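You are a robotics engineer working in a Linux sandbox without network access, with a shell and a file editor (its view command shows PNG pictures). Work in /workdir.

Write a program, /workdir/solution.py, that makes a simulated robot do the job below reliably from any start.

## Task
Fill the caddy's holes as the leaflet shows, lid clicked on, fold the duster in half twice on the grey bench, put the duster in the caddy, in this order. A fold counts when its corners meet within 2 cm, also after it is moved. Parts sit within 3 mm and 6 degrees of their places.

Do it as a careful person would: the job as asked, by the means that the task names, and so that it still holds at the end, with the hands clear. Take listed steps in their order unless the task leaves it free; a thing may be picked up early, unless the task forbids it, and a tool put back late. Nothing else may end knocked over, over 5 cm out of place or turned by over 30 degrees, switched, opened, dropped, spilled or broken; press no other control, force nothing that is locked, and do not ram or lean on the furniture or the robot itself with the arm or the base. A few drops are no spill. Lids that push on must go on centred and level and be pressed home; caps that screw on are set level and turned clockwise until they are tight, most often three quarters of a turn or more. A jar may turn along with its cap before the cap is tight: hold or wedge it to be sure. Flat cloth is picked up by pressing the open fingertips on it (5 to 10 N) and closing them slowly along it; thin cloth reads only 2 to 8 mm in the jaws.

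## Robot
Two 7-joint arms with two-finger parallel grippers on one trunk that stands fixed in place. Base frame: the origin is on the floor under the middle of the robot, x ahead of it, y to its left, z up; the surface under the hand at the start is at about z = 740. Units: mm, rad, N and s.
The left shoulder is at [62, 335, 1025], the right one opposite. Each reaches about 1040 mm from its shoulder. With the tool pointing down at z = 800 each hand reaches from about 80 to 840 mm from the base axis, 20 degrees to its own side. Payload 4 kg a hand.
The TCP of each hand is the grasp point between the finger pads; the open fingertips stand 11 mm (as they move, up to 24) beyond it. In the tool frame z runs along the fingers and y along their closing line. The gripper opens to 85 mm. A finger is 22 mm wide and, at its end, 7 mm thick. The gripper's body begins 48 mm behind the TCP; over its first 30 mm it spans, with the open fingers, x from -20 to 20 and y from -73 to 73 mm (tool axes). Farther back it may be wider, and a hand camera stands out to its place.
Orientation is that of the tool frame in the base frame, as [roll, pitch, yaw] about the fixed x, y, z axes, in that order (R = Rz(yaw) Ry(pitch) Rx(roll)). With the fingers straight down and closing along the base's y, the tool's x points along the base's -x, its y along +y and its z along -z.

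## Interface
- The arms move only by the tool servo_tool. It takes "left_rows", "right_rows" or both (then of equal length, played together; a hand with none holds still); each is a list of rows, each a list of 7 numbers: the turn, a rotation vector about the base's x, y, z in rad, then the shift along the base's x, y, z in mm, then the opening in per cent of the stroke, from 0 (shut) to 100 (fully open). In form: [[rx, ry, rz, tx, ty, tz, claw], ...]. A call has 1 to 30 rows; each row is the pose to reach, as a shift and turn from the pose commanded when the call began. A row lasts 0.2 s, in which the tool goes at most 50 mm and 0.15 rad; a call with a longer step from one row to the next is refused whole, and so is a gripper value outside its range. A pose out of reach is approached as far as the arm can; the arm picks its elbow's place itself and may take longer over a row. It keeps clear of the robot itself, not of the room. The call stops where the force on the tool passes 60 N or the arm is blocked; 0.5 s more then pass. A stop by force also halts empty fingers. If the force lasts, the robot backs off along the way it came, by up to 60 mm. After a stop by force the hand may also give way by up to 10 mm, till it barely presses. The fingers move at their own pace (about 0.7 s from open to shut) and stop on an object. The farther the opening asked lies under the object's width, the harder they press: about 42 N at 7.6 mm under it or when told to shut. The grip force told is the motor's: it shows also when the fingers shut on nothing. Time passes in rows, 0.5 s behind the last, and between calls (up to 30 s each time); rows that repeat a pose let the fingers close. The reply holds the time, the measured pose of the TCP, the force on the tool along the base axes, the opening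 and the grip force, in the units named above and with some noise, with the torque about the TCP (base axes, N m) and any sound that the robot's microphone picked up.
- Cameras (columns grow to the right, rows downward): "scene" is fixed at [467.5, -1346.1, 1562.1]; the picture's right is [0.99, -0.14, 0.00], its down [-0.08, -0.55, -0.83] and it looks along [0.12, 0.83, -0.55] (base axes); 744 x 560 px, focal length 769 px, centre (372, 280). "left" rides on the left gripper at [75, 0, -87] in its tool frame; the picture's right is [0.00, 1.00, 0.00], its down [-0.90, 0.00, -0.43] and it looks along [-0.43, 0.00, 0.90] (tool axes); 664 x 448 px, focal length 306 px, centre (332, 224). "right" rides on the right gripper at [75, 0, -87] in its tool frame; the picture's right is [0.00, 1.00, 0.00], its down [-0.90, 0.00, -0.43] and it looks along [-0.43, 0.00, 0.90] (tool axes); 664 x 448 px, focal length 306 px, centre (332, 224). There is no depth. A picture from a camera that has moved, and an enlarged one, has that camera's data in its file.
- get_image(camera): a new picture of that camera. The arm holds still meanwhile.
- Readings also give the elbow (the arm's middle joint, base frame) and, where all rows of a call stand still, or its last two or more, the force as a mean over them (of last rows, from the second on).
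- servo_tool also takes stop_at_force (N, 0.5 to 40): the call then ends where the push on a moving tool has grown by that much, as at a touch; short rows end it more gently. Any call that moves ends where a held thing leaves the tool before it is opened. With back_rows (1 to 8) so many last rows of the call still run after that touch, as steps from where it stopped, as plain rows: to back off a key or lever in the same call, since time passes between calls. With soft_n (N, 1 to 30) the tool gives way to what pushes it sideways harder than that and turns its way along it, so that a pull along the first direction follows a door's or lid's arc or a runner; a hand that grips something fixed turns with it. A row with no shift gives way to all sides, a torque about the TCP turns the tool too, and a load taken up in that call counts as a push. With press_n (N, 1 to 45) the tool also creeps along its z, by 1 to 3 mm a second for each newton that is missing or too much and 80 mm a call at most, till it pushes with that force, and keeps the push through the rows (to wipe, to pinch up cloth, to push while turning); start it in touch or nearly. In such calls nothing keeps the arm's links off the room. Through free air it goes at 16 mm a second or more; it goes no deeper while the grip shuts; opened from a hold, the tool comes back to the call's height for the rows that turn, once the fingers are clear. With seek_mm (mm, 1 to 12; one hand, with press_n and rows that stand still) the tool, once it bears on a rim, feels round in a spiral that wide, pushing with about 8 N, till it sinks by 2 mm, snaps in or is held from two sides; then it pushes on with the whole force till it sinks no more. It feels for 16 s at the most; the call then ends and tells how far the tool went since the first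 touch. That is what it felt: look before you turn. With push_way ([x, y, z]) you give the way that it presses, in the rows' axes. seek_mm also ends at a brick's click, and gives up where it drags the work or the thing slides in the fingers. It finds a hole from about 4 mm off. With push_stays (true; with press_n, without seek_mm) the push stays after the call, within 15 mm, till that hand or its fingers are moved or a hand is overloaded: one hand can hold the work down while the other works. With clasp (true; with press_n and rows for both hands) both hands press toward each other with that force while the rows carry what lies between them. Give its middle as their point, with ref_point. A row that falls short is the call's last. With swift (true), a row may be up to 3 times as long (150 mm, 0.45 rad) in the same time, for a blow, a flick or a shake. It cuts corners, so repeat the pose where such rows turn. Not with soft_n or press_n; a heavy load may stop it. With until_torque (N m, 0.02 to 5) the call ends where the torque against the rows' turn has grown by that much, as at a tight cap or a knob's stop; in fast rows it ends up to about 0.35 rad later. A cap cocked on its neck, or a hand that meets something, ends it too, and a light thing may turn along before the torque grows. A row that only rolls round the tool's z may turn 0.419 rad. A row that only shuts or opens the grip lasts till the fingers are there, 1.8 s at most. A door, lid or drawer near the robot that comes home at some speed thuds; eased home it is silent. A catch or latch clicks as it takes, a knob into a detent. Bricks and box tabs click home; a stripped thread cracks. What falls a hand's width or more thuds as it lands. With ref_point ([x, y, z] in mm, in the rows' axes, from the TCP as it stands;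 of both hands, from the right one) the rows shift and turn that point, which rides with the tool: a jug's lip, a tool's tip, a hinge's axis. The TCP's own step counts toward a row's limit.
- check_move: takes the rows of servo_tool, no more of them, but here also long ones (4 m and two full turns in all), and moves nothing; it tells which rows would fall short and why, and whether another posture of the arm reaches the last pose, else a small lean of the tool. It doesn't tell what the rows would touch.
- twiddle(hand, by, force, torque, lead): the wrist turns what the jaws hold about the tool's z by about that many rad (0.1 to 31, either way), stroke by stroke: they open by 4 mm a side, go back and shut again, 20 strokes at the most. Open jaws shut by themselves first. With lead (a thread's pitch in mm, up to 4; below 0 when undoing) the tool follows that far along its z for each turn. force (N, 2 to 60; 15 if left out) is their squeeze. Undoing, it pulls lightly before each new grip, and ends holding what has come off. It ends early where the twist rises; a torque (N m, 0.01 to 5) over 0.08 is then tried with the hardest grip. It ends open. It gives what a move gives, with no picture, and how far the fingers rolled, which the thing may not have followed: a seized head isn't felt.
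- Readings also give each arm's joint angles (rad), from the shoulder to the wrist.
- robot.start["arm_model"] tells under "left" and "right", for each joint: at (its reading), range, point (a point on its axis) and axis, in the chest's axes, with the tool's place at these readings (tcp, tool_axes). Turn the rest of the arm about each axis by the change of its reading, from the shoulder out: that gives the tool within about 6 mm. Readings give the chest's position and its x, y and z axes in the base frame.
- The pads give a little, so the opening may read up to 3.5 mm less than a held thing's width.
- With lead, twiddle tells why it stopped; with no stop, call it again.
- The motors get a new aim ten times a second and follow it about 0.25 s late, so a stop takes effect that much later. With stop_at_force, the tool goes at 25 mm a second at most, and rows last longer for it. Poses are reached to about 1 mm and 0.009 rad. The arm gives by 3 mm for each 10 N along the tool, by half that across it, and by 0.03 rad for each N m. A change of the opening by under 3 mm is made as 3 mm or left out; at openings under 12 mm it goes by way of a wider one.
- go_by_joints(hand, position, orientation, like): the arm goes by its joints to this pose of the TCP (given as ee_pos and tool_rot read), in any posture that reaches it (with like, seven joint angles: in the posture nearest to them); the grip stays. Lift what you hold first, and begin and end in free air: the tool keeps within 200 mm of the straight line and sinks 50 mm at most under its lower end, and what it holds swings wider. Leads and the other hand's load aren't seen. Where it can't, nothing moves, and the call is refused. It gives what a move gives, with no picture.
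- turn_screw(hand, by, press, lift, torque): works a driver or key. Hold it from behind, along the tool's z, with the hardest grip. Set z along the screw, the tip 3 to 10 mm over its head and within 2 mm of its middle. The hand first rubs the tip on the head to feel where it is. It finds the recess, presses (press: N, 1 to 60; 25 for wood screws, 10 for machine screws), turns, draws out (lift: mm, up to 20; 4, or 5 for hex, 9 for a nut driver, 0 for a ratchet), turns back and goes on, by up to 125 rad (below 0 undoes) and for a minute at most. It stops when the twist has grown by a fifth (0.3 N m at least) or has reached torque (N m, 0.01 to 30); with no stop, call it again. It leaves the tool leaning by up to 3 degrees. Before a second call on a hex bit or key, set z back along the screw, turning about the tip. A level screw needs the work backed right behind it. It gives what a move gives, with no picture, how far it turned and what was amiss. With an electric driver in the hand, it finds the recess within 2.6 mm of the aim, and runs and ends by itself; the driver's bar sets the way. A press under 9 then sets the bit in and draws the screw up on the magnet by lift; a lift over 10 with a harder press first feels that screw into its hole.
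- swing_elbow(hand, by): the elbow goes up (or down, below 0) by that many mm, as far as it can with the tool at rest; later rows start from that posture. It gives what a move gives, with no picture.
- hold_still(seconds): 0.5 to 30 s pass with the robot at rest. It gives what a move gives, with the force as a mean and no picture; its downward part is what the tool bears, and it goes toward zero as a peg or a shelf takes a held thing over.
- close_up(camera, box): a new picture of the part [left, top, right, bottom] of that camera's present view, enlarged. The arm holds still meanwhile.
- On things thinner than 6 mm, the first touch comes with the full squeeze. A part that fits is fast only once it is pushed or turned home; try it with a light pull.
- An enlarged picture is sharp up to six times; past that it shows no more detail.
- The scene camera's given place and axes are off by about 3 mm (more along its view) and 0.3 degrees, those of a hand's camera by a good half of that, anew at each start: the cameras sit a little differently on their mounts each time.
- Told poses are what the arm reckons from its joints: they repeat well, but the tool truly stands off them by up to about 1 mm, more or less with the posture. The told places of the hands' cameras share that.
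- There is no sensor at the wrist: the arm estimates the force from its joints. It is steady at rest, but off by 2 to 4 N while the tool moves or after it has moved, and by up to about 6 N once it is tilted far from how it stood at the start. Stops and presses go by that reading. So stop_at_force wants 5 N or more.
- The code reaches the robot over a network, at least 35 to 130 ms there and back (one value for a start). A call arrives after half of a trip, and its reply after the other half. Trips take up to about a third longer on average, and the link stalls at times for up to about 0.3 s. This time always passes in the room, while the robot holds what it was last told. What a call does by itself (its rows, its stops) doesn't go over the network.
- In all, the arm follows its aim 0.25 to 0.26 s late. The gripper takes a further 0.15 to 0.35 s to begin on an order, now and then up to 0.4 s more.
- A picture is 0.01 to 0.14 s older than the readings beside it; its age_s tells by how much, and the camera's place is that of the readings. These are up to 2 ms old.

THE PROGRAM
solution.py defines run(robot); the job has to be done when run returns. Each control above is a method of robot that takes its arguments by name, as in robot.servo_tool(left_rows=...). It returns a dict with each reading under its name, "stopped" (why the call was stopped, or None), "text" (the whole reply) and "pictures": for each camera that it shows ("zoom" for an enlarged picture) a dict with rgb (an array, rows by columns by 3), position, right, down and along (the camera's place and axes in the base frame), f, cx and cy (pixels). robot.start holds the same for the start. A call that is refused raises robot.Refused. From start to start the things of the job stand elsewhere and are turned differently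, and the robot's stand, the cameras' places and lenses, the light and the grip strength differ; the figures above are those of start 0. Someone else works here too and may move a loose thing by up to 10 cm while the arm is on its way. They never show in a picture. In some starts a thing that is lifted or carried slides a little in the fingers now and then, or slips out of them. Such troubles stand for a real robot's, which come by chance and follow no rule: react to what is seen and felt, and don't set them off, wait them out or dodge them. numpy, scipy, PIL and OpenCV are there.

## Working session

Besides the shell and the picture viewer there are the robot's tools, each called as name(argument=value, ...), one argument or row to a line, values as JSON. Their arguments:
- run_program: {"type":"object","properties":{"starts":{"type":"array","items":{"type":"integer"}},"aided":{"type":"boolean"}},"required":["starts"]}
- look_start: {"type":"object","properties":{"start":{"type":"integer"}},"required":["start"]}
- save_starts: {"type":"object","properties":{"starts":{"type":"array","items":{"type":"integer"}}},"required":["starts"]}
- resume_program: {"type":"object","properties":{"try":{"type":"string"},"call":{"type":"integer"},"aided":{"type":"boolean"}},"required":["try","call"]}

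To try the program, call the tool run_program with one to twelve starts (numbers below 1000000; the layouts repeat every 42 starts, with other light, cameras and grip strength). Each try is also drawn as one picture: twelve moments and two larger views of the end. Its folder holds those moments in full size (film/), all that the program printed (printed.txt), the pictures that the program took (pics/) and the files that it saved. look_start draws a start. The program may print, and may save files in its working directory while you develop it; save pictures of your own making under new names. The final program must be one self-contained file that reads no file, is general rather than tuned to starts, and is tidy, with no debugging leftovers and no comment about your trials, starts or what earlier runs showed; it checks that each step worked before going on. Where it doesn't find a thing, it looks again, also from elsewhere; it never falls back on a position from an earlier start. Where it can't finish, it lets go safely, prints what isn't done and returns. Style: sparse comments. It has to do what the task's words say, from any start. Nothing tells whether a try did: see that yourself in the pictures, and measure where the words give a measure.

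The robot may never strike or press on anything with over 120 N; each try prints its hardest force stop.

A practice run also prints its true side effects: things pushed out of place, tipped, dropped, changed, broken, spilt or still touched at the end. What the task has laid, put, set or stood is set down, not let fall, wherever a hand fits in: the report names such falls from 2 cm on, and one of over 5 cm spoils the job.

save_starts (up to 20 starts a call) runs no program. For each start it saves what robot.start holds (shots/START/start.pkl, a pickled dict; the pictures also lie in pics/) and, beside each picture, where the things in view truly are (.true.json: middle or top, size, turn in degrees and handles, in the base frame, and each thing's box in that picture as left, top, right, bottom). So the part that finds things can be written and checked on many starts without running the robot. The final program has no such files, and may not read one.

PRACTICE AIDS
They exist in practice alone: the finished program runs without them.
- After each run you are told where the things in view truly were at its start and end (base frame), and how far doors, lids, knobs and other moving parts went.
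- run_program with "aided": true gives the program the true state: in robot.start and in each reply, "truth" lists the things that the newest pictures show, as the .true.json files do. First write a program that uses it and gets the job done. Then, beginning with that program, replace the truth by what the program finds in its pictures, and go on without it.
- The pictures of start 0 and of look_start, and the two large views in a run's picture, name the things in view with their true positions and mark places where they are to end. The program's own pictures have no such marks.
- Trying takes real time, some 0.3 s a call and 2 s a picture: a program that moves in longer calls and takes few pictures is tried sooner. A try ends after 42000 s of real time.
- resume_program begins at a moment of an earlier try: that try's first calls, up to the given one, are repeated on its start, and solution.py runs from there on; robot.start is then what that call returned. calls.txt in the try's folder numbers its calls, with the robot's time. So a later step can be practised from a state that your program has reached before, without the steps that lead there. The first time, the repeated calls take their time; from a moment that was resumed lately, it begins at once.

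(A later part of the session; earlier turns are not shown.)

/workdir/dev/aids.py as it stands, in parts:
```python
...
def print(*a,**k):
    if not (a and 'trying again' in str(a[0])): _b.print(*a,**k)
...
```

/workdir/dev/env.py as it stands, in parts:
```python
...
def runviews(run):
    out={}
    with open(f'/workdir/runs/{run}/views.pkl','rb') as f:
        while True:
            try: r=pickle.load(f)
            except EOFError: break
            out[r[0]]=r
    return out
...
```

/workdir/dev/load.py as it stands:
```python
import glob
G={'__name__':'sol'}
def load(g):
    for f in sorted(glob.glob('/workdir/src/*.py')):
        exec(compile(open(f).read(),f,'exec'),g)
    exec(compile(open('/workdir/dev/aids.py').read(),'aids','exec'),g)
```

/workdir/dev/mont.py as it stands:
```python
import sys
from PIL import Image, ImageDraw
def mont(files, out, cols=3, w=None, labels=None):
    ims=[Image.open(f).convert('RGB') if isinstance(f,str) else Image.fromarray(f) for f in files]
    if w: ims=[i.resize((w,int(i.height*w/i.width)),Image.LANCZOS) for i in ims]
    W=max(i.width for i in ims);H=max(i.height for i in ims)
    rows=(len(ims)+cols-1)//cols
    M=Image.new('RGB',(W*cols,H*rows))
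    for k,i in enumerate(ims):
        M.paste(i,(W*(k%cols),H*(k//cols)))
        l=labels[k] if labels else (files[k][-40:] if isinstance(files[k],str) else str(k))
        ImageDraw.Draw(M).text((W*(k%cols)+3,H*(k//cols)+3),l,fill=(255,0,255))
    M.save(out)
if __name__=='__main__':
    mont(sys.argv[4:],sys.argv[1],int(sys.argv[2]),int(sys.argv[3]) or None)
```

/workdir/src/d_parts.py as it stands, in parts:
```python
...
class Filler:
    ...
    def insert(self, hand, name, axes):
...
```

```bash
cd /workdir && cat src/g_brink.py; for n in 211 213 219 228 231 234 241 243 246 249; do echo "$n: $(head -c 700 runs/097_start$n/printed.txt | head -1)"; done
```

```text
PLATE_EDGE = 160.0
INSET = 14.0
OVERHANG = 16.0
DEPTH = 16.0
CORNER_OVERHANG = 26.0
CORNER_DEPTH = 26.0
QUARTER = np.array([0, 0, math.pi / 2])
FORWARD = np.array([1.0, 0.0])
Lane = collections.namedtuple("Lane", "cost y width tilt upright")


def rolled(axes, angle):
    """A tool orientation with its fingertips swung away from the robot."""
    return turn([0, -angle, 0]) @ axes


class Brink:
    """Work at the bench's front edge, where a finger gets under all layers of the cloth that stands out over it.

    A step is the forward shift and the height of the nearer fingertip from a hand's point, and the hand's tilt.
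    """

    def __init__(self, hands):
        self.hands, self.place, self.rig = hands, hands.place, hands.rig
        bench = self.place.bench
        self.x = bench[0] - BENCH_HALF[0] + bench[1] * bench[2]
        self.upright, self.points, self.insets, self.misses = {}, {}, {}, 0
        self.wide, self.narrow = (cheapest(self.lanes(width)) for width in (CLOTH, HALF))
        self.lane = self.narrow

    def sight_rim(self, views):
        """Takes the edge's exact place from the light rim along it."""
        xs, found = self.place.bench[0] - BENCH_HALF[0] + np.arange(-14, 20, 0.25), []
        for view in views:
            pixels = view.project(lattice(xs, np.arange(-200, 260, 10), [BENCH_Z]).reshape(len(xs), -1, 3))
            tones = sample(view.tones, pixels)[:, (sample(view.open, pixels) > 0.9).all(0)]
            if tones.shape[1] > 15:
                light = np.median(tones[..., 0] + tones[..., 2], 1)
                ridge = light[12:-12] - np.maximum(light[:-24], light[24:])
                found += [xs[12 + ridge.argmax()] - 3.5] * bool(ridge.max() > 0.08)
        if len(found) == len(views):
            self.x = np.mean(found)

    def is_tight(self):
        return self.x < PLATE_EDGE + 85

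    def pose(self, hand, step, width=2.0):
        forward, height, tilt = step
        if self.is_tight():  # the knuckle has to stay above the robot's plate
            floor = 35 * self.upright[hand][1, 2] ** 2 - 43.5
            tilt = min(tilt, max(0.4, (height - floor) / 50)) if width == STROKE else tilt
            height = max(height, floor + 50 * tilt)
        axes = rolled(self.upright[hand], tilt)
        tip = at(self.points[hand] + forward * FORWARD, BENCH_Z + height)
        return tip + width / 2 * rolled(np.eye(3), tilt)[:, 0] - fingertip(width) * axes[:, 2], axes

    def effort(self, hand, point, upright, step):
        """The cost of a step for a hand that stands so at this point, and the balls that it fills."""
        self.points, self.upright = {hand: np.array(point)}, {hand: upright}
        pose = self.pose(hand, step)
        worst, balls = strain(hand, *pose), placed(hand_balls(70), *pose)
        return 50 * worst if worst > 1.1 else worst ** 4 + max(0, 15 - self.place.clearance(balls)) / 4, balls

    def lanes(self, width):
        """The places along the edge where both hands can take cloth of this width; cameras face inward where they fit."""
        for y, tilt in itertools.product(np.arange(-160, 241, 20), (0.5, 0.45, 0.4, 0.35)):
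            room = self.place.room_on_bench(lattice(np.linspace(40, CLOTH - 10, 7), np.linspace(-width, width, 5) / 2) + [self.x, y]).min()
            cost = 12 * (0.5 - tilt) + abs(y) / 300 + (max(0, (35 if width == HALF else 15) - room) / 18) ** 2
            options = {hand: [] for hand in HANDS}
            for hand, wrist in itertools.product(HANDS, np.arange(-176, 600, 12)) if cost < 6 else ():
                tip = y + (width / 2 - INSET) * SIDE[hand]
                if abs(tip - wrist * SIDE[hand]) < 200:
                    slant = math.asin((tip - wrist * SIDE[hand]) / (WRIST_TO_TCP + fingertip(2)))
                    upright = leaning(SIDE[hand] * math.copysign(math.pi / 2, 200 - width), (0, slant))
                    effort, balls = self.effort(hand, (self.x, tip), upright, (-7, 5, tilt))
                    options[hand] += [(effort + abs(slant) + 5 * slant ** 2, upright, balls)] * bool(effort < 4)
            for left, right in sorted(itertools.product(*options.values()), key=lambda pair: pair[0][0] + pair[1][0]):
                if gap(left[2], right[2]) > (14 if width == CLOTH else -5):
                    yield Lane(cost + left[0] + right[0], y, width, tilt, {"left": left[1], "right": right[1]})
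                    break

    def splayed(self, span):
        """The upright stances in which the hands keep off each other with their fingertips so far apart."""
        return {hand: turn([-SIDE[hand] * max(0, 126 - span) / 500, 0, 0]) @ axes for hand, axes in self.lane.upright.items()}

    def pair_up(self, span=None):
        span = span or self.lane.width - 2 * INSET
        self.upright = self.splayed(span)
        self.points = {hand: np.array([self.x, self.lane.y + span / 2 * SIDE[hand]]) for hand in HANDS}

    def go(self, *steps, width=0.0, speed=70):
        routes = {hand: [self.pose(hand, step, max(width, 2)) for step in steps] for hand in self.points}
        self.rig.reach(routes, dict.fromkeys(routes, width), speed)

    def easy(self, forward, height, tilt):
        """The step with the tilt nearest to this one that the arms reach with ease."""
        def cost(step):
            return abs(step[2] - tilt) + 2 * max(strain(hand, *self.pose(hand, step)) for hand in self.points) ** 6
        return min(((forward, height, other) for other in np.arange(-0.6, 0.61, 0.05)), key=cost)

    def face_to_face(self):
        """Brings the hands over the wide lane with their elbows out."""
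        self.lane = self.wide
        self.pair_up()
        step = self.easy(40, 110, 0.2)
        self.hands.go({hand: (self.pose(hand, step)[0], tool_axes(-SIDE[hand])) for hand in HANDS}, 4)
        self.go(step, width=4, speed=185)
        for hand in HANDS:
            self.rig.unwind(hand, *self.pose(hand, step), plain_posture(hand, *self.pose(hand, step), 0.45))

    @contextlib.contextmanager
    def side_by_side(self):
        """Has the hands over the narrow lane with their wrists bent backward, which lets them tilt both ways there."""
        rig, self.lane = self.rig, self.narrow
        apart = {hand: (at((430, 230 * SIDE[hand]), 960), leaning(SIDE[hand] * math.pi / 2, 0.15 * FORWARD)) for hand in HANDS}
        self.hands.go({hand: (pos, tool_axes(0.0)) for hand, (pos, _) in apart.items()}, 4)
        try:
            for hand, pose in apart.items():
                rig.unwind(hand, *pose, backhand_posture(hand, *pose, np.interp(self.x, (265, 365), (0.8, 0.55))))
            self.pair_up()
            self.go(self.easy(40, 110, 0.2), width=4, speed=185)
            yield
        finally:
            if rig.claw["left"] == 0:
                with contextlib.suppress(Failed):
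                    self.pair_up()
                    self.go(self.easy(60, 120, 0.2), self.easy(200, 30, 0))
                rig.jaws(dict.fromkeys(HANDS, 40), 3)
            rig.follow({hand: [(at(rig.pos(hand), max(rig.pos(hand)[2], 860)), None), pose] for hand, pose in apart.items()})
            for (hand, (pos, _)), more in itertools.product(apart.items(), (0, 60, 120)):
                if rig.joints(hand)[5] < 0:
                    with contextlib.suppress(Failed):
                        rig.unwind(hand, pos + [more, more * SIDE[hand], more], tool_axes(0.0))

    def draw(self, corners, inset, overhang, stretch=0.0):
        """Slides the cloth with the shut fingertips until these corners of it stand out over the edge."""
        rig, line = self.rig, corners["left"] - corners["right"]
        start = np.array([*np.mean(list(corners.values()), 0), wrap(bearing(line) - math.pi / 2), norm(line)])
        goal = np.array([self.x - overhang, self.lane.y, 0, np.clip(self.lane.width - 4, norm(line), norm(line) + stretch)])

        def poses(frame, height):
            spin, reach = turn(frame[2] * UP), frame[3] / 2 - 16
            return {hand: tip_pose(at(out_of(frame, (inset, reach * SIDE[hand])), BENCH_Z + height), spin @ rolled(axes, 0.15))
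                    for hand, axes in self.splayed(2 * reach).items()}
        rig.reach({hand: [(at(rig.pos(hand), max(rig.pos(hand)[2], pos[2])), None), (pos, axes)]
                   for hand, (pos, axes) in poses(start, 45).items()}, dict.fromkeys(HANDS, 4))
        for height, speed in ((12, 80), (4, 14)):
            rig.follow({hand: [pose] for hand, pose in poses(start, height).items()}, speed=speed)
        rig.jaws(dict.fromkeys(HANDS, 4), **PRESS)
        sunk = {hand: rig.pos(hand)[2] - pos[2] for hand, (pos, _) in poses(start, 4).items()}
        rows = [poses(start + t * (goal - start), 4) for t in [*eased(3 + int(norm((goal - start) * [1, 1, 250, 1]) / 9)), 1]]
        rig.play({hand: [(row[hand][0] + sunk[hand] * UP, row[hand][1], 4) for row in rows] for hand in HANDS}, **PRESS)
        self.hands.lift(HANDS, 40)

    def sight(self, hand, point, z, radius=70):
        return Outline([self.rig.peer(hand, at(point, z), radius)], point[:2], z, 300)

    def scoop(self, depth, path, tilt):
        """Raises the overhanging edge at the hands' points with the nearer fingers and shuts the others on it.

        The path gives the heights and the forward shifts of the place on the pads, so deep in the jaws, that meets the edge.
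        """
        droop, rise = -path[0][0], path[0][-1]
        width = min(STROKE, (depth + droop + 4) / math.sin(tilt))
        forward, low = depth * math.sin(tilt), -depth * math.cos(tilt)
        self.go((forward - 22, 25, tilt), (forward - 14, low - droop / 2, tilt), (forward - 2, low - droop, tilt), width=width)
        rows = [((forward + np.interp(h, *path), low + h, tilt), width, width) for h in np.linspace(-droop, rise, 12)]
        (forward, height, _), count = rows[-1][0], int(width / 3.3)
        for row in range(count + 3):
            asked, now = np.interp((row + 1, row - 0.5), (0, count), (width, 0))
            rows.append(((forward + max(0, 5 - now / 2), height + max(0, 3 - now / 4), tilt), max(now, 2), asked))
        for some in (rows[:12], rows[12:]):
            self.rig.play({hand: [(*self.pose(hand, step, now), asked) for step, now, asked in some] for hand in self.points})
        if max(map(self.rig.width, self.points)) > 8:
            self.rig.jaws(dict.fromkeys(self.points, 0), 4)
        note("scooped", list(map(self.rig.width, self.points)))
        if not all(0.5 < self.rig.width(hand) < 8 for hand in self.points):
            self.misses += 1
            self.go((forward + 6, height, tilt), width=30)
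            self.go((-14, height - 10, tilt), (-20, height + 30, tilt), width=width)
            raise Failed("the duster's edge did not come into the jaws")
        self.misses = 0

    def overhang(self, outline, y):
        """The outermost point of the cloth in the way of a finger at y."""
        return np.array([outline.points[np.abs(outline.points[:, 1] - y) < 9, 0].min(initial=self.x + 30), y])

    def end_corners(self, x):
        return dict(zip(HANDS, corners_of(np.array([x, self.lane.y, math.pi]), self.lane.width - 4)))

    def draw_back(self, inset, overhang=OVERHANG):
        """Slides overhanging cloth back onto the bench, pressing so far in from its edge."""
        self.draw({hand: corner[:2] for hand, corner in self.end_corners(self.x - overhang).items()}, inset, -35)

    def take_edge(self, corners, length, fold_side=None):
        """Draws two corners of the cloth out over the edge and takes them by their faces, keeping off the bulge of a fold."""
        self.insets = {hand: (40.0 if hand == fold_side else INSET + 2) + 5 * (self.misses % 3) for hand in HANDS}
        overhang = OVERHANG + (0, 5, 2)[self.misses % 3]
        try:
            for _ in range(2):
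                self.draw(corners, 50 if fold_side else 36, overhang, 35)
                cnote(self, "drawn")
                self.pair_up()
                self.go((-35, 25, self.lane.tilt), width=70, speed=120)
                for hand, corner in self.end_corners(self.x - overhang).items():
                    outline = self.sight(hand, corner, CLOTH_Z)
                    corners[hand] = outline.corner(corner, 40)
                    self.points[hand] = self.overhang(outline, corners[hand][1] - self.insets[hand] * SIDE[hand])
                note("near", self.x, *self.points.values())
                lack = self.lane.width - norm(corners["left"] - corners["right"])
                if all(x < self.x - 9 for x, _ in self.points.values()) and lack < (16 if fold_side else 10):
                    break
            else:
                raise Failed("the duster does not stand out flat over the edge")
            self.points = {hand: np.array([min(x, self.x - 11), y]) for hand, (x, y) in self.points.items()}
            span = self.points["left"][1] - self.points["right"][1]
            self.upright = self.splayed(span)
            self.scoop(DEPTH, ((-14, 0, 14, 18), (-2, 0, 1, 4)), self.lane.tilt)
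        except Failed:
            self.draw_back(length - 60)
            raise
        self.pair_up(span)
        self.go((-5, 80, 0.3), (-20, 180, 0.05), (30, 155, 0), speed=90)
        self.hands.check_hold(HANDS)
        for hand in HANDS:
            if self.lane is self.wide and self.rig.joints(hand)[2] > 0:  # the elbow has swung inward
                self.place.straighten(hand, 0)
        cnote(self, "high")

    def lay_on(self, length, leader):
        """Lays the held end of a strip on its other end, the leading hand's corner most exactly."""
        span, far = self.points["left"][1] - self.points["right"][1], np.array([self.x + length - 140, self.lane.y, 0])
        corners = {hand: self.sight(hand, corner, CLOTH_Z, 90).corner(corner, 55) for hand, corner in zip(HANDS[::-1], corners_of(far, HALF))}
        note("far", *corners.values())
        side = corners[leader][1] - self.insets[leader] * SIDE[leader]
        self.points = {hand: np.array([corners[hand][0] - DEPTH - 11, side + (hand != leader) * span * SIDE[hand]]) for hand in HANDS}
        tilt = self.easy(25, 40, -0.6)[2]
        self.go(self.easy(-65, 110, -0.3), (-20, 55, tilt), (0, 20, tilt))
        dev_held(self.hands)
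        self.hands.release(HANDS, FORWARD, DEPTH)

    def corner_stands(self, hand):
        """Where along the edge and how slanted a hand can take the corner of a packet, as (cost, hand, y, slant)."""
        for y, slant in lattice(self.narrow.y + np.arange(-160, 161, 20), np.arange(-4, 5) / 10):
            room = self.place.room_on_bench(lattice(self.x + np.array([135, 180]), [y])).min()
            effort = self.effort(hand, (self.x, y), leaning(-SIDE[hand] * math.pi / 2, (0, slant)), (10, 32, 0.5))[0]
            yield 2 * effort + 8 * abs(slant) + abs(y - self.narrow.y) / 200 + max(0, 130 - room) / 8, hand, y, slant

    def present(self, corner, y):
        """Turns the packet under the open fingertips until this corner of it stands out over the edge."""
        rig, hands = self.rig, self.hands
        start = ahead(corner, -92)
        goal = np.array([self.x - CORNER_OVERHANG + 92, y, start[2] + wrap(math.pi - start[2])])
        (hand, (_, axes)), = hands.alight(start + QUARTER, goal + QUARTER, STROKE, 4).items()
        offset, turned = rig.pos(hand) - at(start, 0), goal + [45, 0, 0]
        rows = [start + t * (turned - start) for t in eased(30)] + [turned + t * (goal - turned) for t in [*eased(8), 1]]
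        spins = [turn((row[2] - start[2]) * UP) for row in rows]
        rig.play({hand: [(at(row, 0) + spin @ offset, spin @ axes, STROKE) for row, spin in zip(rows, spins)]}, **PRESS)
        hands.lift([hand], 120)

    def take_corner(self, hand, y, slant):
        """Takes the overhanging corner of the packet, all layers of it, and lifts it until the packet hangs."""
        self.upright = {hand: leaning(-SIDE[hand] * math.pi / 2, (0, slant))}
        self.points = {hand: np.array([self.x - CORNER_OVERHANG, y])}
        high = self.pose(hand, (30, 150, 0.5), STROKE)
        self.place.park(OTHER[hand])
        self.rig.unwind(hand, *high, plain_posture(hand, *high, 0.3))
        self.go((-15, 35, 0.5), width=STROKE, speed=120)
        outline = self.sight(hand, self.points[hand] + 20 * FORWARD, CLOTH_Z + 1, 90)
        near = outline.points[np.linalg.norm(outline.points - self.points[hand], axis=1) < 60]
        if abs(near[:, 0].min(initial=self.x) - self.x + CORNER_OVERHANG) > 12:
            raise Failed("the duster does not stand out over the edge")
        self.points[hand] = np.array([near[:, 0].min(), ((near @ [-1, 1]).max() - (near @ [-1, -1]).max()) / 2])
        note("corner", self.x, self.points[hand])
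        self.scoop(CORNER_DEPTH, ((-16, 0, 20, 36), (-2, 0, 2, 9)), 0.5)
        dev_held(self.hands)
        self.points[hand][0] = self.x
        self.go((15, 80, 0.3), self.easy(70, 170, 0.1), self.easy(110, 270, 0), speed=90)
        self.hands.check_hold([hand])
211: filled | 0:0.17 C 0.41 k2 0.45 k1 0.58 k0 0.33 0:0.31 C 0.50 0:0.58 C 0.75 0:0.78 SIDE 0.54 0:0.58 C 0.72 0:0.73 1:16 C 0.66 0:0.69 SIDE 0.70 0:0.70 1:16 (5) (17) 2:145 
213: filled | 0:0.16 C 0.22 L 0.23 k2 0.27 L 0.23 k2 0.42 0:0.49 C 0.75 0:0.80 1:7 (10) (2) 2:13 (11) 3:11 (9) 
219: filled | 0:0.19 C 0.40 k2 0.60 0:0.61 N 0:0.61 N 0:0.61 C 0.66 0:0.71 C 0.72 0:0.74 C 0.72 0:0.74 C 0.71 0:0.74 N 0:0.76 SIDE 0.65 k0 0.49 k2 0.59 0:0.59 
228: filled | 0:0.18 C 0.29 k2 0.32 k2 0.25 L 0.25 k2 0.30 0:0.30 C 0.34 k2 0.44 k1 0.50 k0 0.40 k2 0.51 k1 0.66 k0 0.44 0:0.44 
231: filled | 0:0.17 C 0.18 L 0.20 k2 0.44 k1 0.62 k0 0.40 0:0.43 C 0.76 0:0.76 1:6 (11) (3) 2:8 (7) 3:16 (13) 
234: filled | 0:0.20 C 0.40 k2 0.36 k1 0.75 0:0.76 EAR 0:1.00 1:32 (2) (28) (28) C 0.74 0:0.77 1:71 C 0.21 L 0.18 k2 0.25 L 0.21 k2 0.23 0:0.23 L 0.22 k2 0.27 k2 0.50 k1 0.56 k0 0.52 0:0.51 
241: filled | 0:0.22 C 0.49 0:0.51 C 0.82 0:0.86 1:29 (2) (10) 2:37 (17) 3:105 L 0.26 k2 0.21 L 0.28 k2 0.21 L 0.21 k2 0.18 0:0.21 C 0.21 L 0.22 k2 0.36 k1 0.77 0:0.77 
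243: filled | 0:0.19 C 0.38 k2 0.54 0:0.55 N 0:0.54 N 0:0.55 C 0.29 L 0.34 k2 0.46 k1 0.73 k0 0.46 0:0.45 C 0.73 0:0.74 1:26 C 0.65 0:0.67 1:12 (9) (2) 2:8 (10) 3:11 (12) 
246: filled | 0:0.17 L 0.37 k2 0.25 L 0.32 k2 0.32 0:0.35 C 0.30 L 0.38 k2 0.40 k1 0.71 0:0.73 N 0:0.73 N 0:0.70 SIDE 0.57 k0 0.52 k2 0.37 0:0.37 C 0.42 k2 0.57 0:0.60 
249: filled | 0:0.21 C 0.19 L 0.22 k2 0.38 k1 0.72 k0 0.63 0:0.62 C 0.54 0:0.57 C 0.65 0:0.68 C 0.61 0:0.63 C 0.61 0:0.63 SIDE 0.57 k0 0.30 L 0.33 k2 0.26 k2 0.67 0:0.74 
```

```bash
cd /workdir && for r in 095 096 086; do for d in runs/${r}_*; do echo "${d#runs/}: $(head -c 420 $d/printed.txt | head -1)"; done; done
```

```text
095_start100: filled | 0:0.19 C 0.32 0:0.33 C 0.30 0:0.41 C 0.67 0:0.69 1:10 (2) (3) 2:8 (8) 3:11 (12) 
095_start101: filled | 0:0.20 C 0.33 0.48 0.59 0.47 0:0.48 C 0.72 0:0.74 EAR 0:1.00 1:11 (6) (11) 2:12 (13) 3:11 (13) 
095_start104: filled | 0:0.19 C 0.37 0.39 0.26 0:0.29 H 0.23 0:0.29 H 0.19 0:0.19 C 0:0.26 C 0.22 0:0.22 C 0:0.26 C 0.29 0.34 0.83 0:0.83 
095_start105: filled | 0:0.17 C 0.19 0.30 0.46 0.68 0:0.70 C 0.67 0:0.71 C 0.72 0:0.72 C 0.68 0:0.72 C 0.72 0:0.72 C 0.83 0:0.87 1:6 (2) (4) 2:5 (6) 3:7 (9) 
095_start25: filled | 0:0.23 C 0.25 0.57 0.36 0:0.36 C 0.61 0:0.64 C 0.81 0:0.86 1:10 (8) (2) 2:7 (11) 3:15 (16) 
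095_start26: filled | 0:0.22 C 0.29 0.49 0.64 0:0.66 C 0.65 0:0.68 C 0.73 0:0.72 C 0:0.62 H 0.62 0:0.62 C 0.70 0:0.71 C 0.72 0:0.75 C 0.73 0:0.74 C 0.74 0:0.74 0:0.74 0:0.75 
095_start3: filled | 0:0.17 C 0.20 0:0.24 C 0.19 0:0.20 C 0.34 0:0.39 C 0.73 0:0.79 1:9 (8) (8) 2:17 (17) 3:15 (16) 
095_start31: filled | 0:0.22 C 0.34 0.42 0.65 0:0.70 1:27 (19) (9) 2:18 (16) 3:15 (17) 
095_start32: filled | 0:0.19 C 0.36 0.45 0.83 0:0.85 1:3 (5) (2) 2:7 (8) 3:7 (10) 
095_start33: filled | 0:0.19 C 0.32 0.35 0:0.35 C 0.27 0.78 0:0.77 H 0.69 0:0.76 0:0.78 0:0.78 0:0.78 C 0.84 0:0.86 1:46 C 0:0.41 C 0.26 0:0.28 C 0.40 0.68 0:0.69 
095_start34: filled | 0:0.20 C 0.35 0.60 0:0.63 C 0.83 0:0.89 1:7 (6) (7) 2:10 (12) 3:8 (9) 
095_start36: filled | 0:0.17 0:0.32 C 0.34 0:0.35 C 0.20 0:0.21 C 0:0.21 C 0.38 0.60 0.41 0.25 0:0.27 C 0.20 0:0.24 C 0.28 0.11 0:0.14 
096_start100: filled | 0:0.19 C 0.27 L 0.27 0.49 0.68 0:0.75 1:7 (8) (2) 2:12 (14) 3:12 (14) 
096_start101: Stopping: the stick was not found.
096_start104: filled | 0:0.19 C 0.25 L 0.29 0.53 0:0.52 H 0:0.47 H 0.42 0.50 0.61 0.54 0.34 0:0.34 C 0.35 0.26 L 0.31 0.50 0.35 0.26 0:0.23 
096_start105: filled | 0:0.17 C 0.65 0.47 0.72 0:0.74 1:19 (3) (16) 2:14 (16) 3:12 (11) 
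096_start25: Stopping: the stick was not found.
096_start26: filled | 0:0.22 C 0.29 0.30 L 0.29 0.45 0.31 0.28 L 0.23 0:0.24 C 0.20 L 0.22 0.26 L 0.27 0.21 L 0.21 0.21 0:0.20 
096_start3: filled | 0:0.17 C 0.17 L 0.21 0.48 0.63 0:0.69 0:0.72 0:0.73 0:0.73 C 0.81 0:0.81 N 0:0.81 N 0:0.80 C 0.82 0:0.86 0:0.35 C 0.51 0.35 0.71 0:0.70 
096_start31: filled | 0:0.22 C 0.32 0.24 L 0.29 0.36 0.29 0.31 0.20 0:0.20 C L 0.29 0.26 L 0.28 0.44 0.46 0:0.50 
096_start32: filled | 0:0.19 C 0.41 0.53 L 0.38 0.45 0.32 L 0.28 0.31 0:0.33 C 0:0.29 C 0.20 L 0.20 0.19 L 0.31 0.31 L 0.31 0.31 0:0.32 
096_start33: filled | 0:0.20 C 0.37 0.35 L 0.41 0.78 0:0.78 1:9 (7) (2) 2:13 (14) 3:14 (16) 
096_start34: filled | 0:0.20 C 0.39 0.53 0.46 0.32 0.21 L 0.28 0:0.31 C 0.23 0.28 0.47 0:0.48 C 0.57 0.56 0.38 0.68 0.24 0:0.36 
096_start36: filled | 0:0.17 L 0.38 0.31 0:0.29 C 0.23 L 0.37 0.42 0.49 0.52 0:0.54 H 0.42 L 0.56 0.53 0.74 0:0.74 1:9 (2) (2) 2:16 (12) 3:17 (17) 
086_start100: the duster is not in the jaws; trying again
086_start101: the load left the fingers; trying again
086_start102: 
086_start103: the load left the fingers; trying again
086_start104: the load left the fingers; trying again
086_start105: the duster does not stand out flat over the edge; trying again
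086_start106: 
086_start107: the load left the fingers; trying again
086_start108: the can is not where it was; trying again
086_start111: 
086_start112: 
086_start113: 
```

```bash
cd /workdir && grep -n "TROUBLE\|>>\|FAULT" runs/097_start219/notes.txt | cut -c1-220 | head -20; grep -h "NEAT\|SEEN\|far\|HELD\|near \|scooped\|breadth\|X fold\|hang \|trailed\|high\|drawn" runs/097_start241/notes.txt | sed -n 3,36p | cut -c1-230
```

```text
30:[50 t89]   >> heard: snap
99:[175 t296] TROUBLE no hand gets at the duster
121:[206 t373] FAULT gap -0.44 3 8
182:[309 t682]   >> stops so far: 1, the hardest at 60 N | stopped in row 5 (left hand): the force on the tool passed its limit at 60 N (the readings are from after the stop); the commanded pose is now the measured one
[197 t337] NEAT 0 [278.  314.2] 0.96 True gap 0
[197 t337] near edge 307.71 0.76 0.73 0.03 (3, 3) (2, 3)
[197 t337] near edge 307.71 0.76 0.73 0.03 (3, 3) (2, 3)
[197 t337] breadth 24.02
[197 t337] breadth 18.83
[207 t358] drawn [[490, 261, 744], [492, -44, 750], [254, -57, 746], [251, 251, 740]] sides [239, 305, 238, 308] open 0.86 top 750.00 w 3.80 3.80
[210 t360] near 266.88 [249.9 234.9] [255.1 -43.8]
[213 t371] scooped [1.8, 1.8]
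[214 t375] high [[366, 259, 744], [359, -45, 750], [297, -50, 915], [298, 254, 909]] sides [178, 304, 176, 304] open 0.39 top 915.00 w 1.80 1.80
[214 t375] X fold [477.3 157.    1.3] 1
[215 t381] hang [[355, 256, 776], [646, 176, 787], [627, 165, 1098], [337, 248, 1081]] sides [305, 301, 311, 302] open 0.10 top 1098.00 w 1.80 1.80
[216 t386] trailed [[314, 194, 741], [613, 123, 741], [580, -44, 893], [279, 31, 876]] sides [214, 307, 228, 310] open 0.57 top 895.00 w 1.80 1.80
[217 t386] breadth 26.40
[218 t386] breadth 21.73
[218 t386] far [613.2 121.8] [315.8 194.6] 306.14
[221 t391] HELD [324.6 173.4 752.2] [595.9 106.3 750.6] [[315, 196, 746], [614, 134, 741], [602, 107, 773], [305, 179, 757]] sides [22, 305, 43, 306] open 0.47 top 773.00 w 1.80 1.80
[229 t407] NEAT 1 [319.5 162.5] 0.93 True gap 29.07
[233 t414] SEEN 1 [621.4 161.7   0.7] 741.50 2.06 29.07
[236 t417] SEEN 1 [304.6 203.2   2.2] 741.50 9.57 29.07
[246 t449] drawn [[258, 137, 741], [568, 127, 741], [560, 154, 741], [248, 133, 740]] sides [10, 310, 28, 312] open 0.51 top 760.00 w 3.80 3.50
[249 t451] near 266.62 [249.9 116.9] [252.6  20. ]
[252 t463] scooped [2.1, 2.1]
[253 t466] high [[297, 128, 900], [437, 124, 741], [427, 150, 741], [298, 123, 911]] sides [12, 211, 27, 215] open 0.28 top 911.00 w 2.10 2.10
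[255 t466] far [451.3  -7.6] [428.5 147.4]
[258 t470] HELD [406.  132.3 759.9] [423.2  34.6 757.7] [[409, 151, 765], [437, 124, 741], [429, 150, 741], [415, 147, 773]] sides [10, 45, 27, 35] open 0.27 top 773.00 w 2.10 2.10
[267 t496] NEAT 2 [162.5 166.7] 0.92 True gap 37.82
[271 t503] SEEN 2 [437.1 156.7   0.9] 741.50 17.37 37.82
[280 t525] drawn [[249, 47, 742], [258, 85, 741], [244, 61, 737], [241, 62, 740]] sides [17, 39, 28, 4] open 0.27 top 760.00 w 85.00 85.00
[286 t541] scooped [2.4]
[287 t541] HELD [385.4 509.7 939.3] [270.4  63.3 755.9] [[262, 47, 772], [247, 82, 738], [261, 62, 772], [258, 62, 777]] sides [16, 51, 41, 5] open 0.26 top 777.00 w 85.00 2.40
[288 t545] hang [[377, 47, 1029], [290, -3, 754], [376, 62, 1029], [377, 62, 1035]] sides [16, 292, 295, 6] open 0.15 top 1035.00 w 85.00 2.40
[301 t570] NEAT 3 [158.8 188.3] 0.90 True gap 105.09
[301 t570] NOT NEAT
[397 t788] NEAT 0 [108.9 302.6] 0.61 True gap 0
```

```bash
cd /workdir && cat tmp/p.py; python3 tmp/p.py 3 620 097_start241 219 220 228 233 236 271; sed -n 303,312p runs/097_start219/trace.txt | cut -c1-330; sed -n 174,184p runs/097_start219/notes.txt | cut -c1-200; grep caddy runs/097_start219/notes.txt
```

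```text
import sys; sys.path.insert(0,'/workdir/dev')
from env import *
ims=[]
for a in sys.argv[3:]:
    if 'start' in a: r=a; V=runviews(r); continue
    lo,_,hi=a.partition('-')
    for n in range(int(lo),int(hi or lo)+1):
        if n in V:
            im=runview(r,n).rgb.copy(); cv2.putText(im,'%s %d'%(r[:3]+r[9:].rjust(3),n),(4,32),0,1.1,(255,0,255),2); ims.append(im)
sheet(ims,int(sys.argv[1]),int(sys.argv[2]))
303 t675.6 (2348s) get_image {'camera': 'left'}  
304 t675.6 (2348s) get_image {'camera': 'right'}  
305 t675.6 (2349s) close_up {'camera': 'left', 'box': [105, 0, 559, 306]}  
306 t675.6 (2349s) close_up {'camera': 'right', 'box': [100, 0, 555, 307]}  
307 t679.2 (2351s) servo_tool {'left_rows': 13, 'right_rows': 13} l [383.6 -47.8 831.8] hd-50 lean[-0.  0.] w44.9 F[-1.2  1.4 -0.9] J[ 0.6  0.7 -0.4  1.6  0.3  0.9 -0.3] r [ 385.  -511.   949.6] hd-0 lean[0. 1.] w44.5 F[ 0.8 -0.8  0. ] J[-0.4  0.3  0.2  1.9 -0.1  1.   0.6]  C[[404, 255, 741], [522, 176, 741], [581, -113, 741], [
308 t680.6 (2353s) servo_tool {'left_rows': 4} l [378.3 -51.  780.7] hd-50 lean[-0. -1.] w48.0 F[-8.4  1.5 18.3] J[ 0.6  0.8 -0.3  1.7  0.3  0.7 -0.3]  C[[404, 255, 741], [522, 176, 741], [581, -113, 741], [368, -27, 747]] 
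309 t681.9 (2357s) servo_tool {'left_rows': 7} l [384.5 -45.2 764.4] hd-49 lean[ 0. -0.] w55.2 F[-0.9  0.  -0.7] J[ 0.7  0.8 -0.3  1.7  0.4  0.7 -0.3]  C[[403, 254, 741], [522, 176, 741], [581, -113, 741], [369, -26, 763]] stops so far: 1, the hardest at 60 N | stopped in row 5 (left hand): the force on the tool passed its limit
310 t683.3 (2361s) servo_tool {'left_rows': 3, 'press_n': 10, 'push_way': [0, 0, -1]} l [386.1 -45.5 763. ] hd-49 lean[1. 0.] w45.2 F[-0.8  2.8  9.8] J[ 0.7  0.8 -0.3  1.7  0.4  0.7 -0.3]  C[[403, 254, 741], [522, 176, 741], [581, -113, 741], [368, -26, 762]] stops so far: 1, the hardest at 60 N
311 t691.5 (2383s) servo_tool {'left_rows': 12, 'press_n': 10, 'push_way': [0, 0, -1]} l [387.2 -45.9 766. ] hd-49 lean[ 0. -0.] w2.3 F[ 1.8  2.6 10.2] J[ 0.7  0.8 -0.3  1.7  0.4  0.7 -0.3]  C[[394, 244, 741], [512, 166, 741], [573, -124, 741], [372, -29, 765]] stops so far: 1, the hardest at 60 N
312 t692.2 (2385s) servo_tool {'left_rows': 1} l [384.8 -45.2 770.4] hd-49 lean[-0. -0.] w2.3 F[ 1.3  1.6 -1.5] J[ 0.7  0.8 -0.3  1.7  0.3  0.7 -0.3]  C[[394, 244, 741], [511, 165, 741], [569, -126, 741], [369, -28, 770]] stops so far: 1, the hardest at 60 N
[306 t676] CHECKPOINT f0_8
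[306 t676] NEAT 0 [271.1 325.6] 0.82 True gap 0
[306 t676] near edge 313.89 1.21 1.90 0.34 (0, 4) (3, 39)
[306 t676] near edge 282.18 1.21 3.12 0.54 (0, 4) (3, 1)
[306 t676] near edge 313.89 1.21 1.90 0.34 (0, 4) (3, 39)
[306 t676] breadth 21.71
[306 t676] breadth 43.96
[306 t676] SAY N
[309 t682]   >> stops so far: 1, the hardest at 60 N | stopped in row 5 (left hand): the force on the tool passed its limit at 60 N (the readings are from after the stop); the commanded pose is now th
[319 t700] LOOK 0 area 0.76 [[394, 244, 741], [511, 166, 741], [569, -126, 741], [345, -48, 754]] sides [296, 140, 297, 237] open 0.78 top 765.00 w 85.20 85.20
[319 t700] box [278.  322.1] 0.83
[10 t15] caddy [ 481.8 -251.6    4.8] 0.65
```

View /workdir/tmp/a.png

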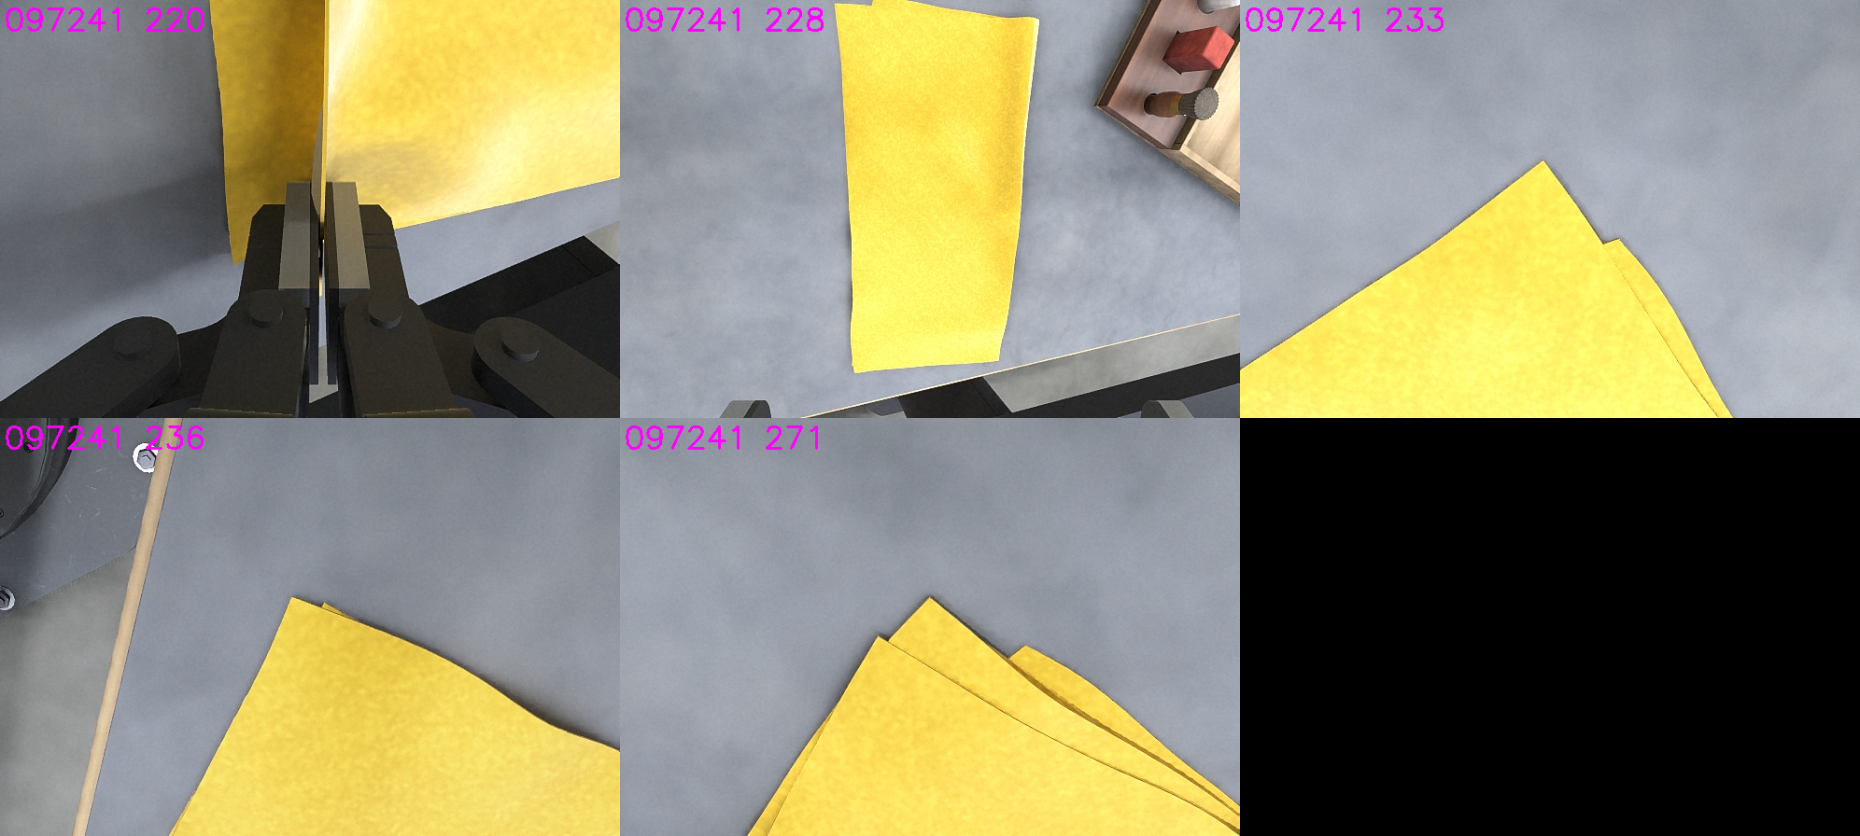

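```bash
cd /workdir && cat > tmp/moves.py <<'E'
import sys; sys.path.insert(0,'dev')
from env import *
for d in sorted(sum([glob.glob('runs/%s*'%a) for a in sys.argv[1:]],[])):
    run=d[5:]
    if not os.path.exists(d+'/views.pkl'): continue
    last=None; filled=[int(l[1:].split()[0]) for l in open(d+'/notes.txt') if 'CHECKPOINT filled' in l]
    for n,r in sorted(runviews(run).items()):
        t=[t for t in r[4].get('truth') or [] if t['name']=='wooden caddy']
        if t:
            c=np.array([*t[0]['centre'][:2],t[0].get('yaw',t[0].get('turn',0)) or 0])
            if last is not None and abs(c-last[1]).max()>2: print(run,filled,last[0],n,last[1],c)
            last=n,c
E
python3 tmp/moves.py 094 095 096 097
```

```text
096_start32 [117] 39 55 [ 521. -392.    5.] [ 524. -389.    4.]
097_start213 [127] 49 66 [ 450. -322.  -63.] [ 447. -323.  -63.]
097_start219 [117] 181 191 [ 483. -251.  -87.] [ 440. -230. -112.]
097_start219 [117] 275 299 [ 440. -230. -112.] [ 449. -244. -117.]
097_start219 [117] 306 316 [ 449. -244. -117.] [ 457. -243. -119.]
097_start236 [] 100 107 [ 659. -498.   -2.] [ 666. -551.   -2.]
```

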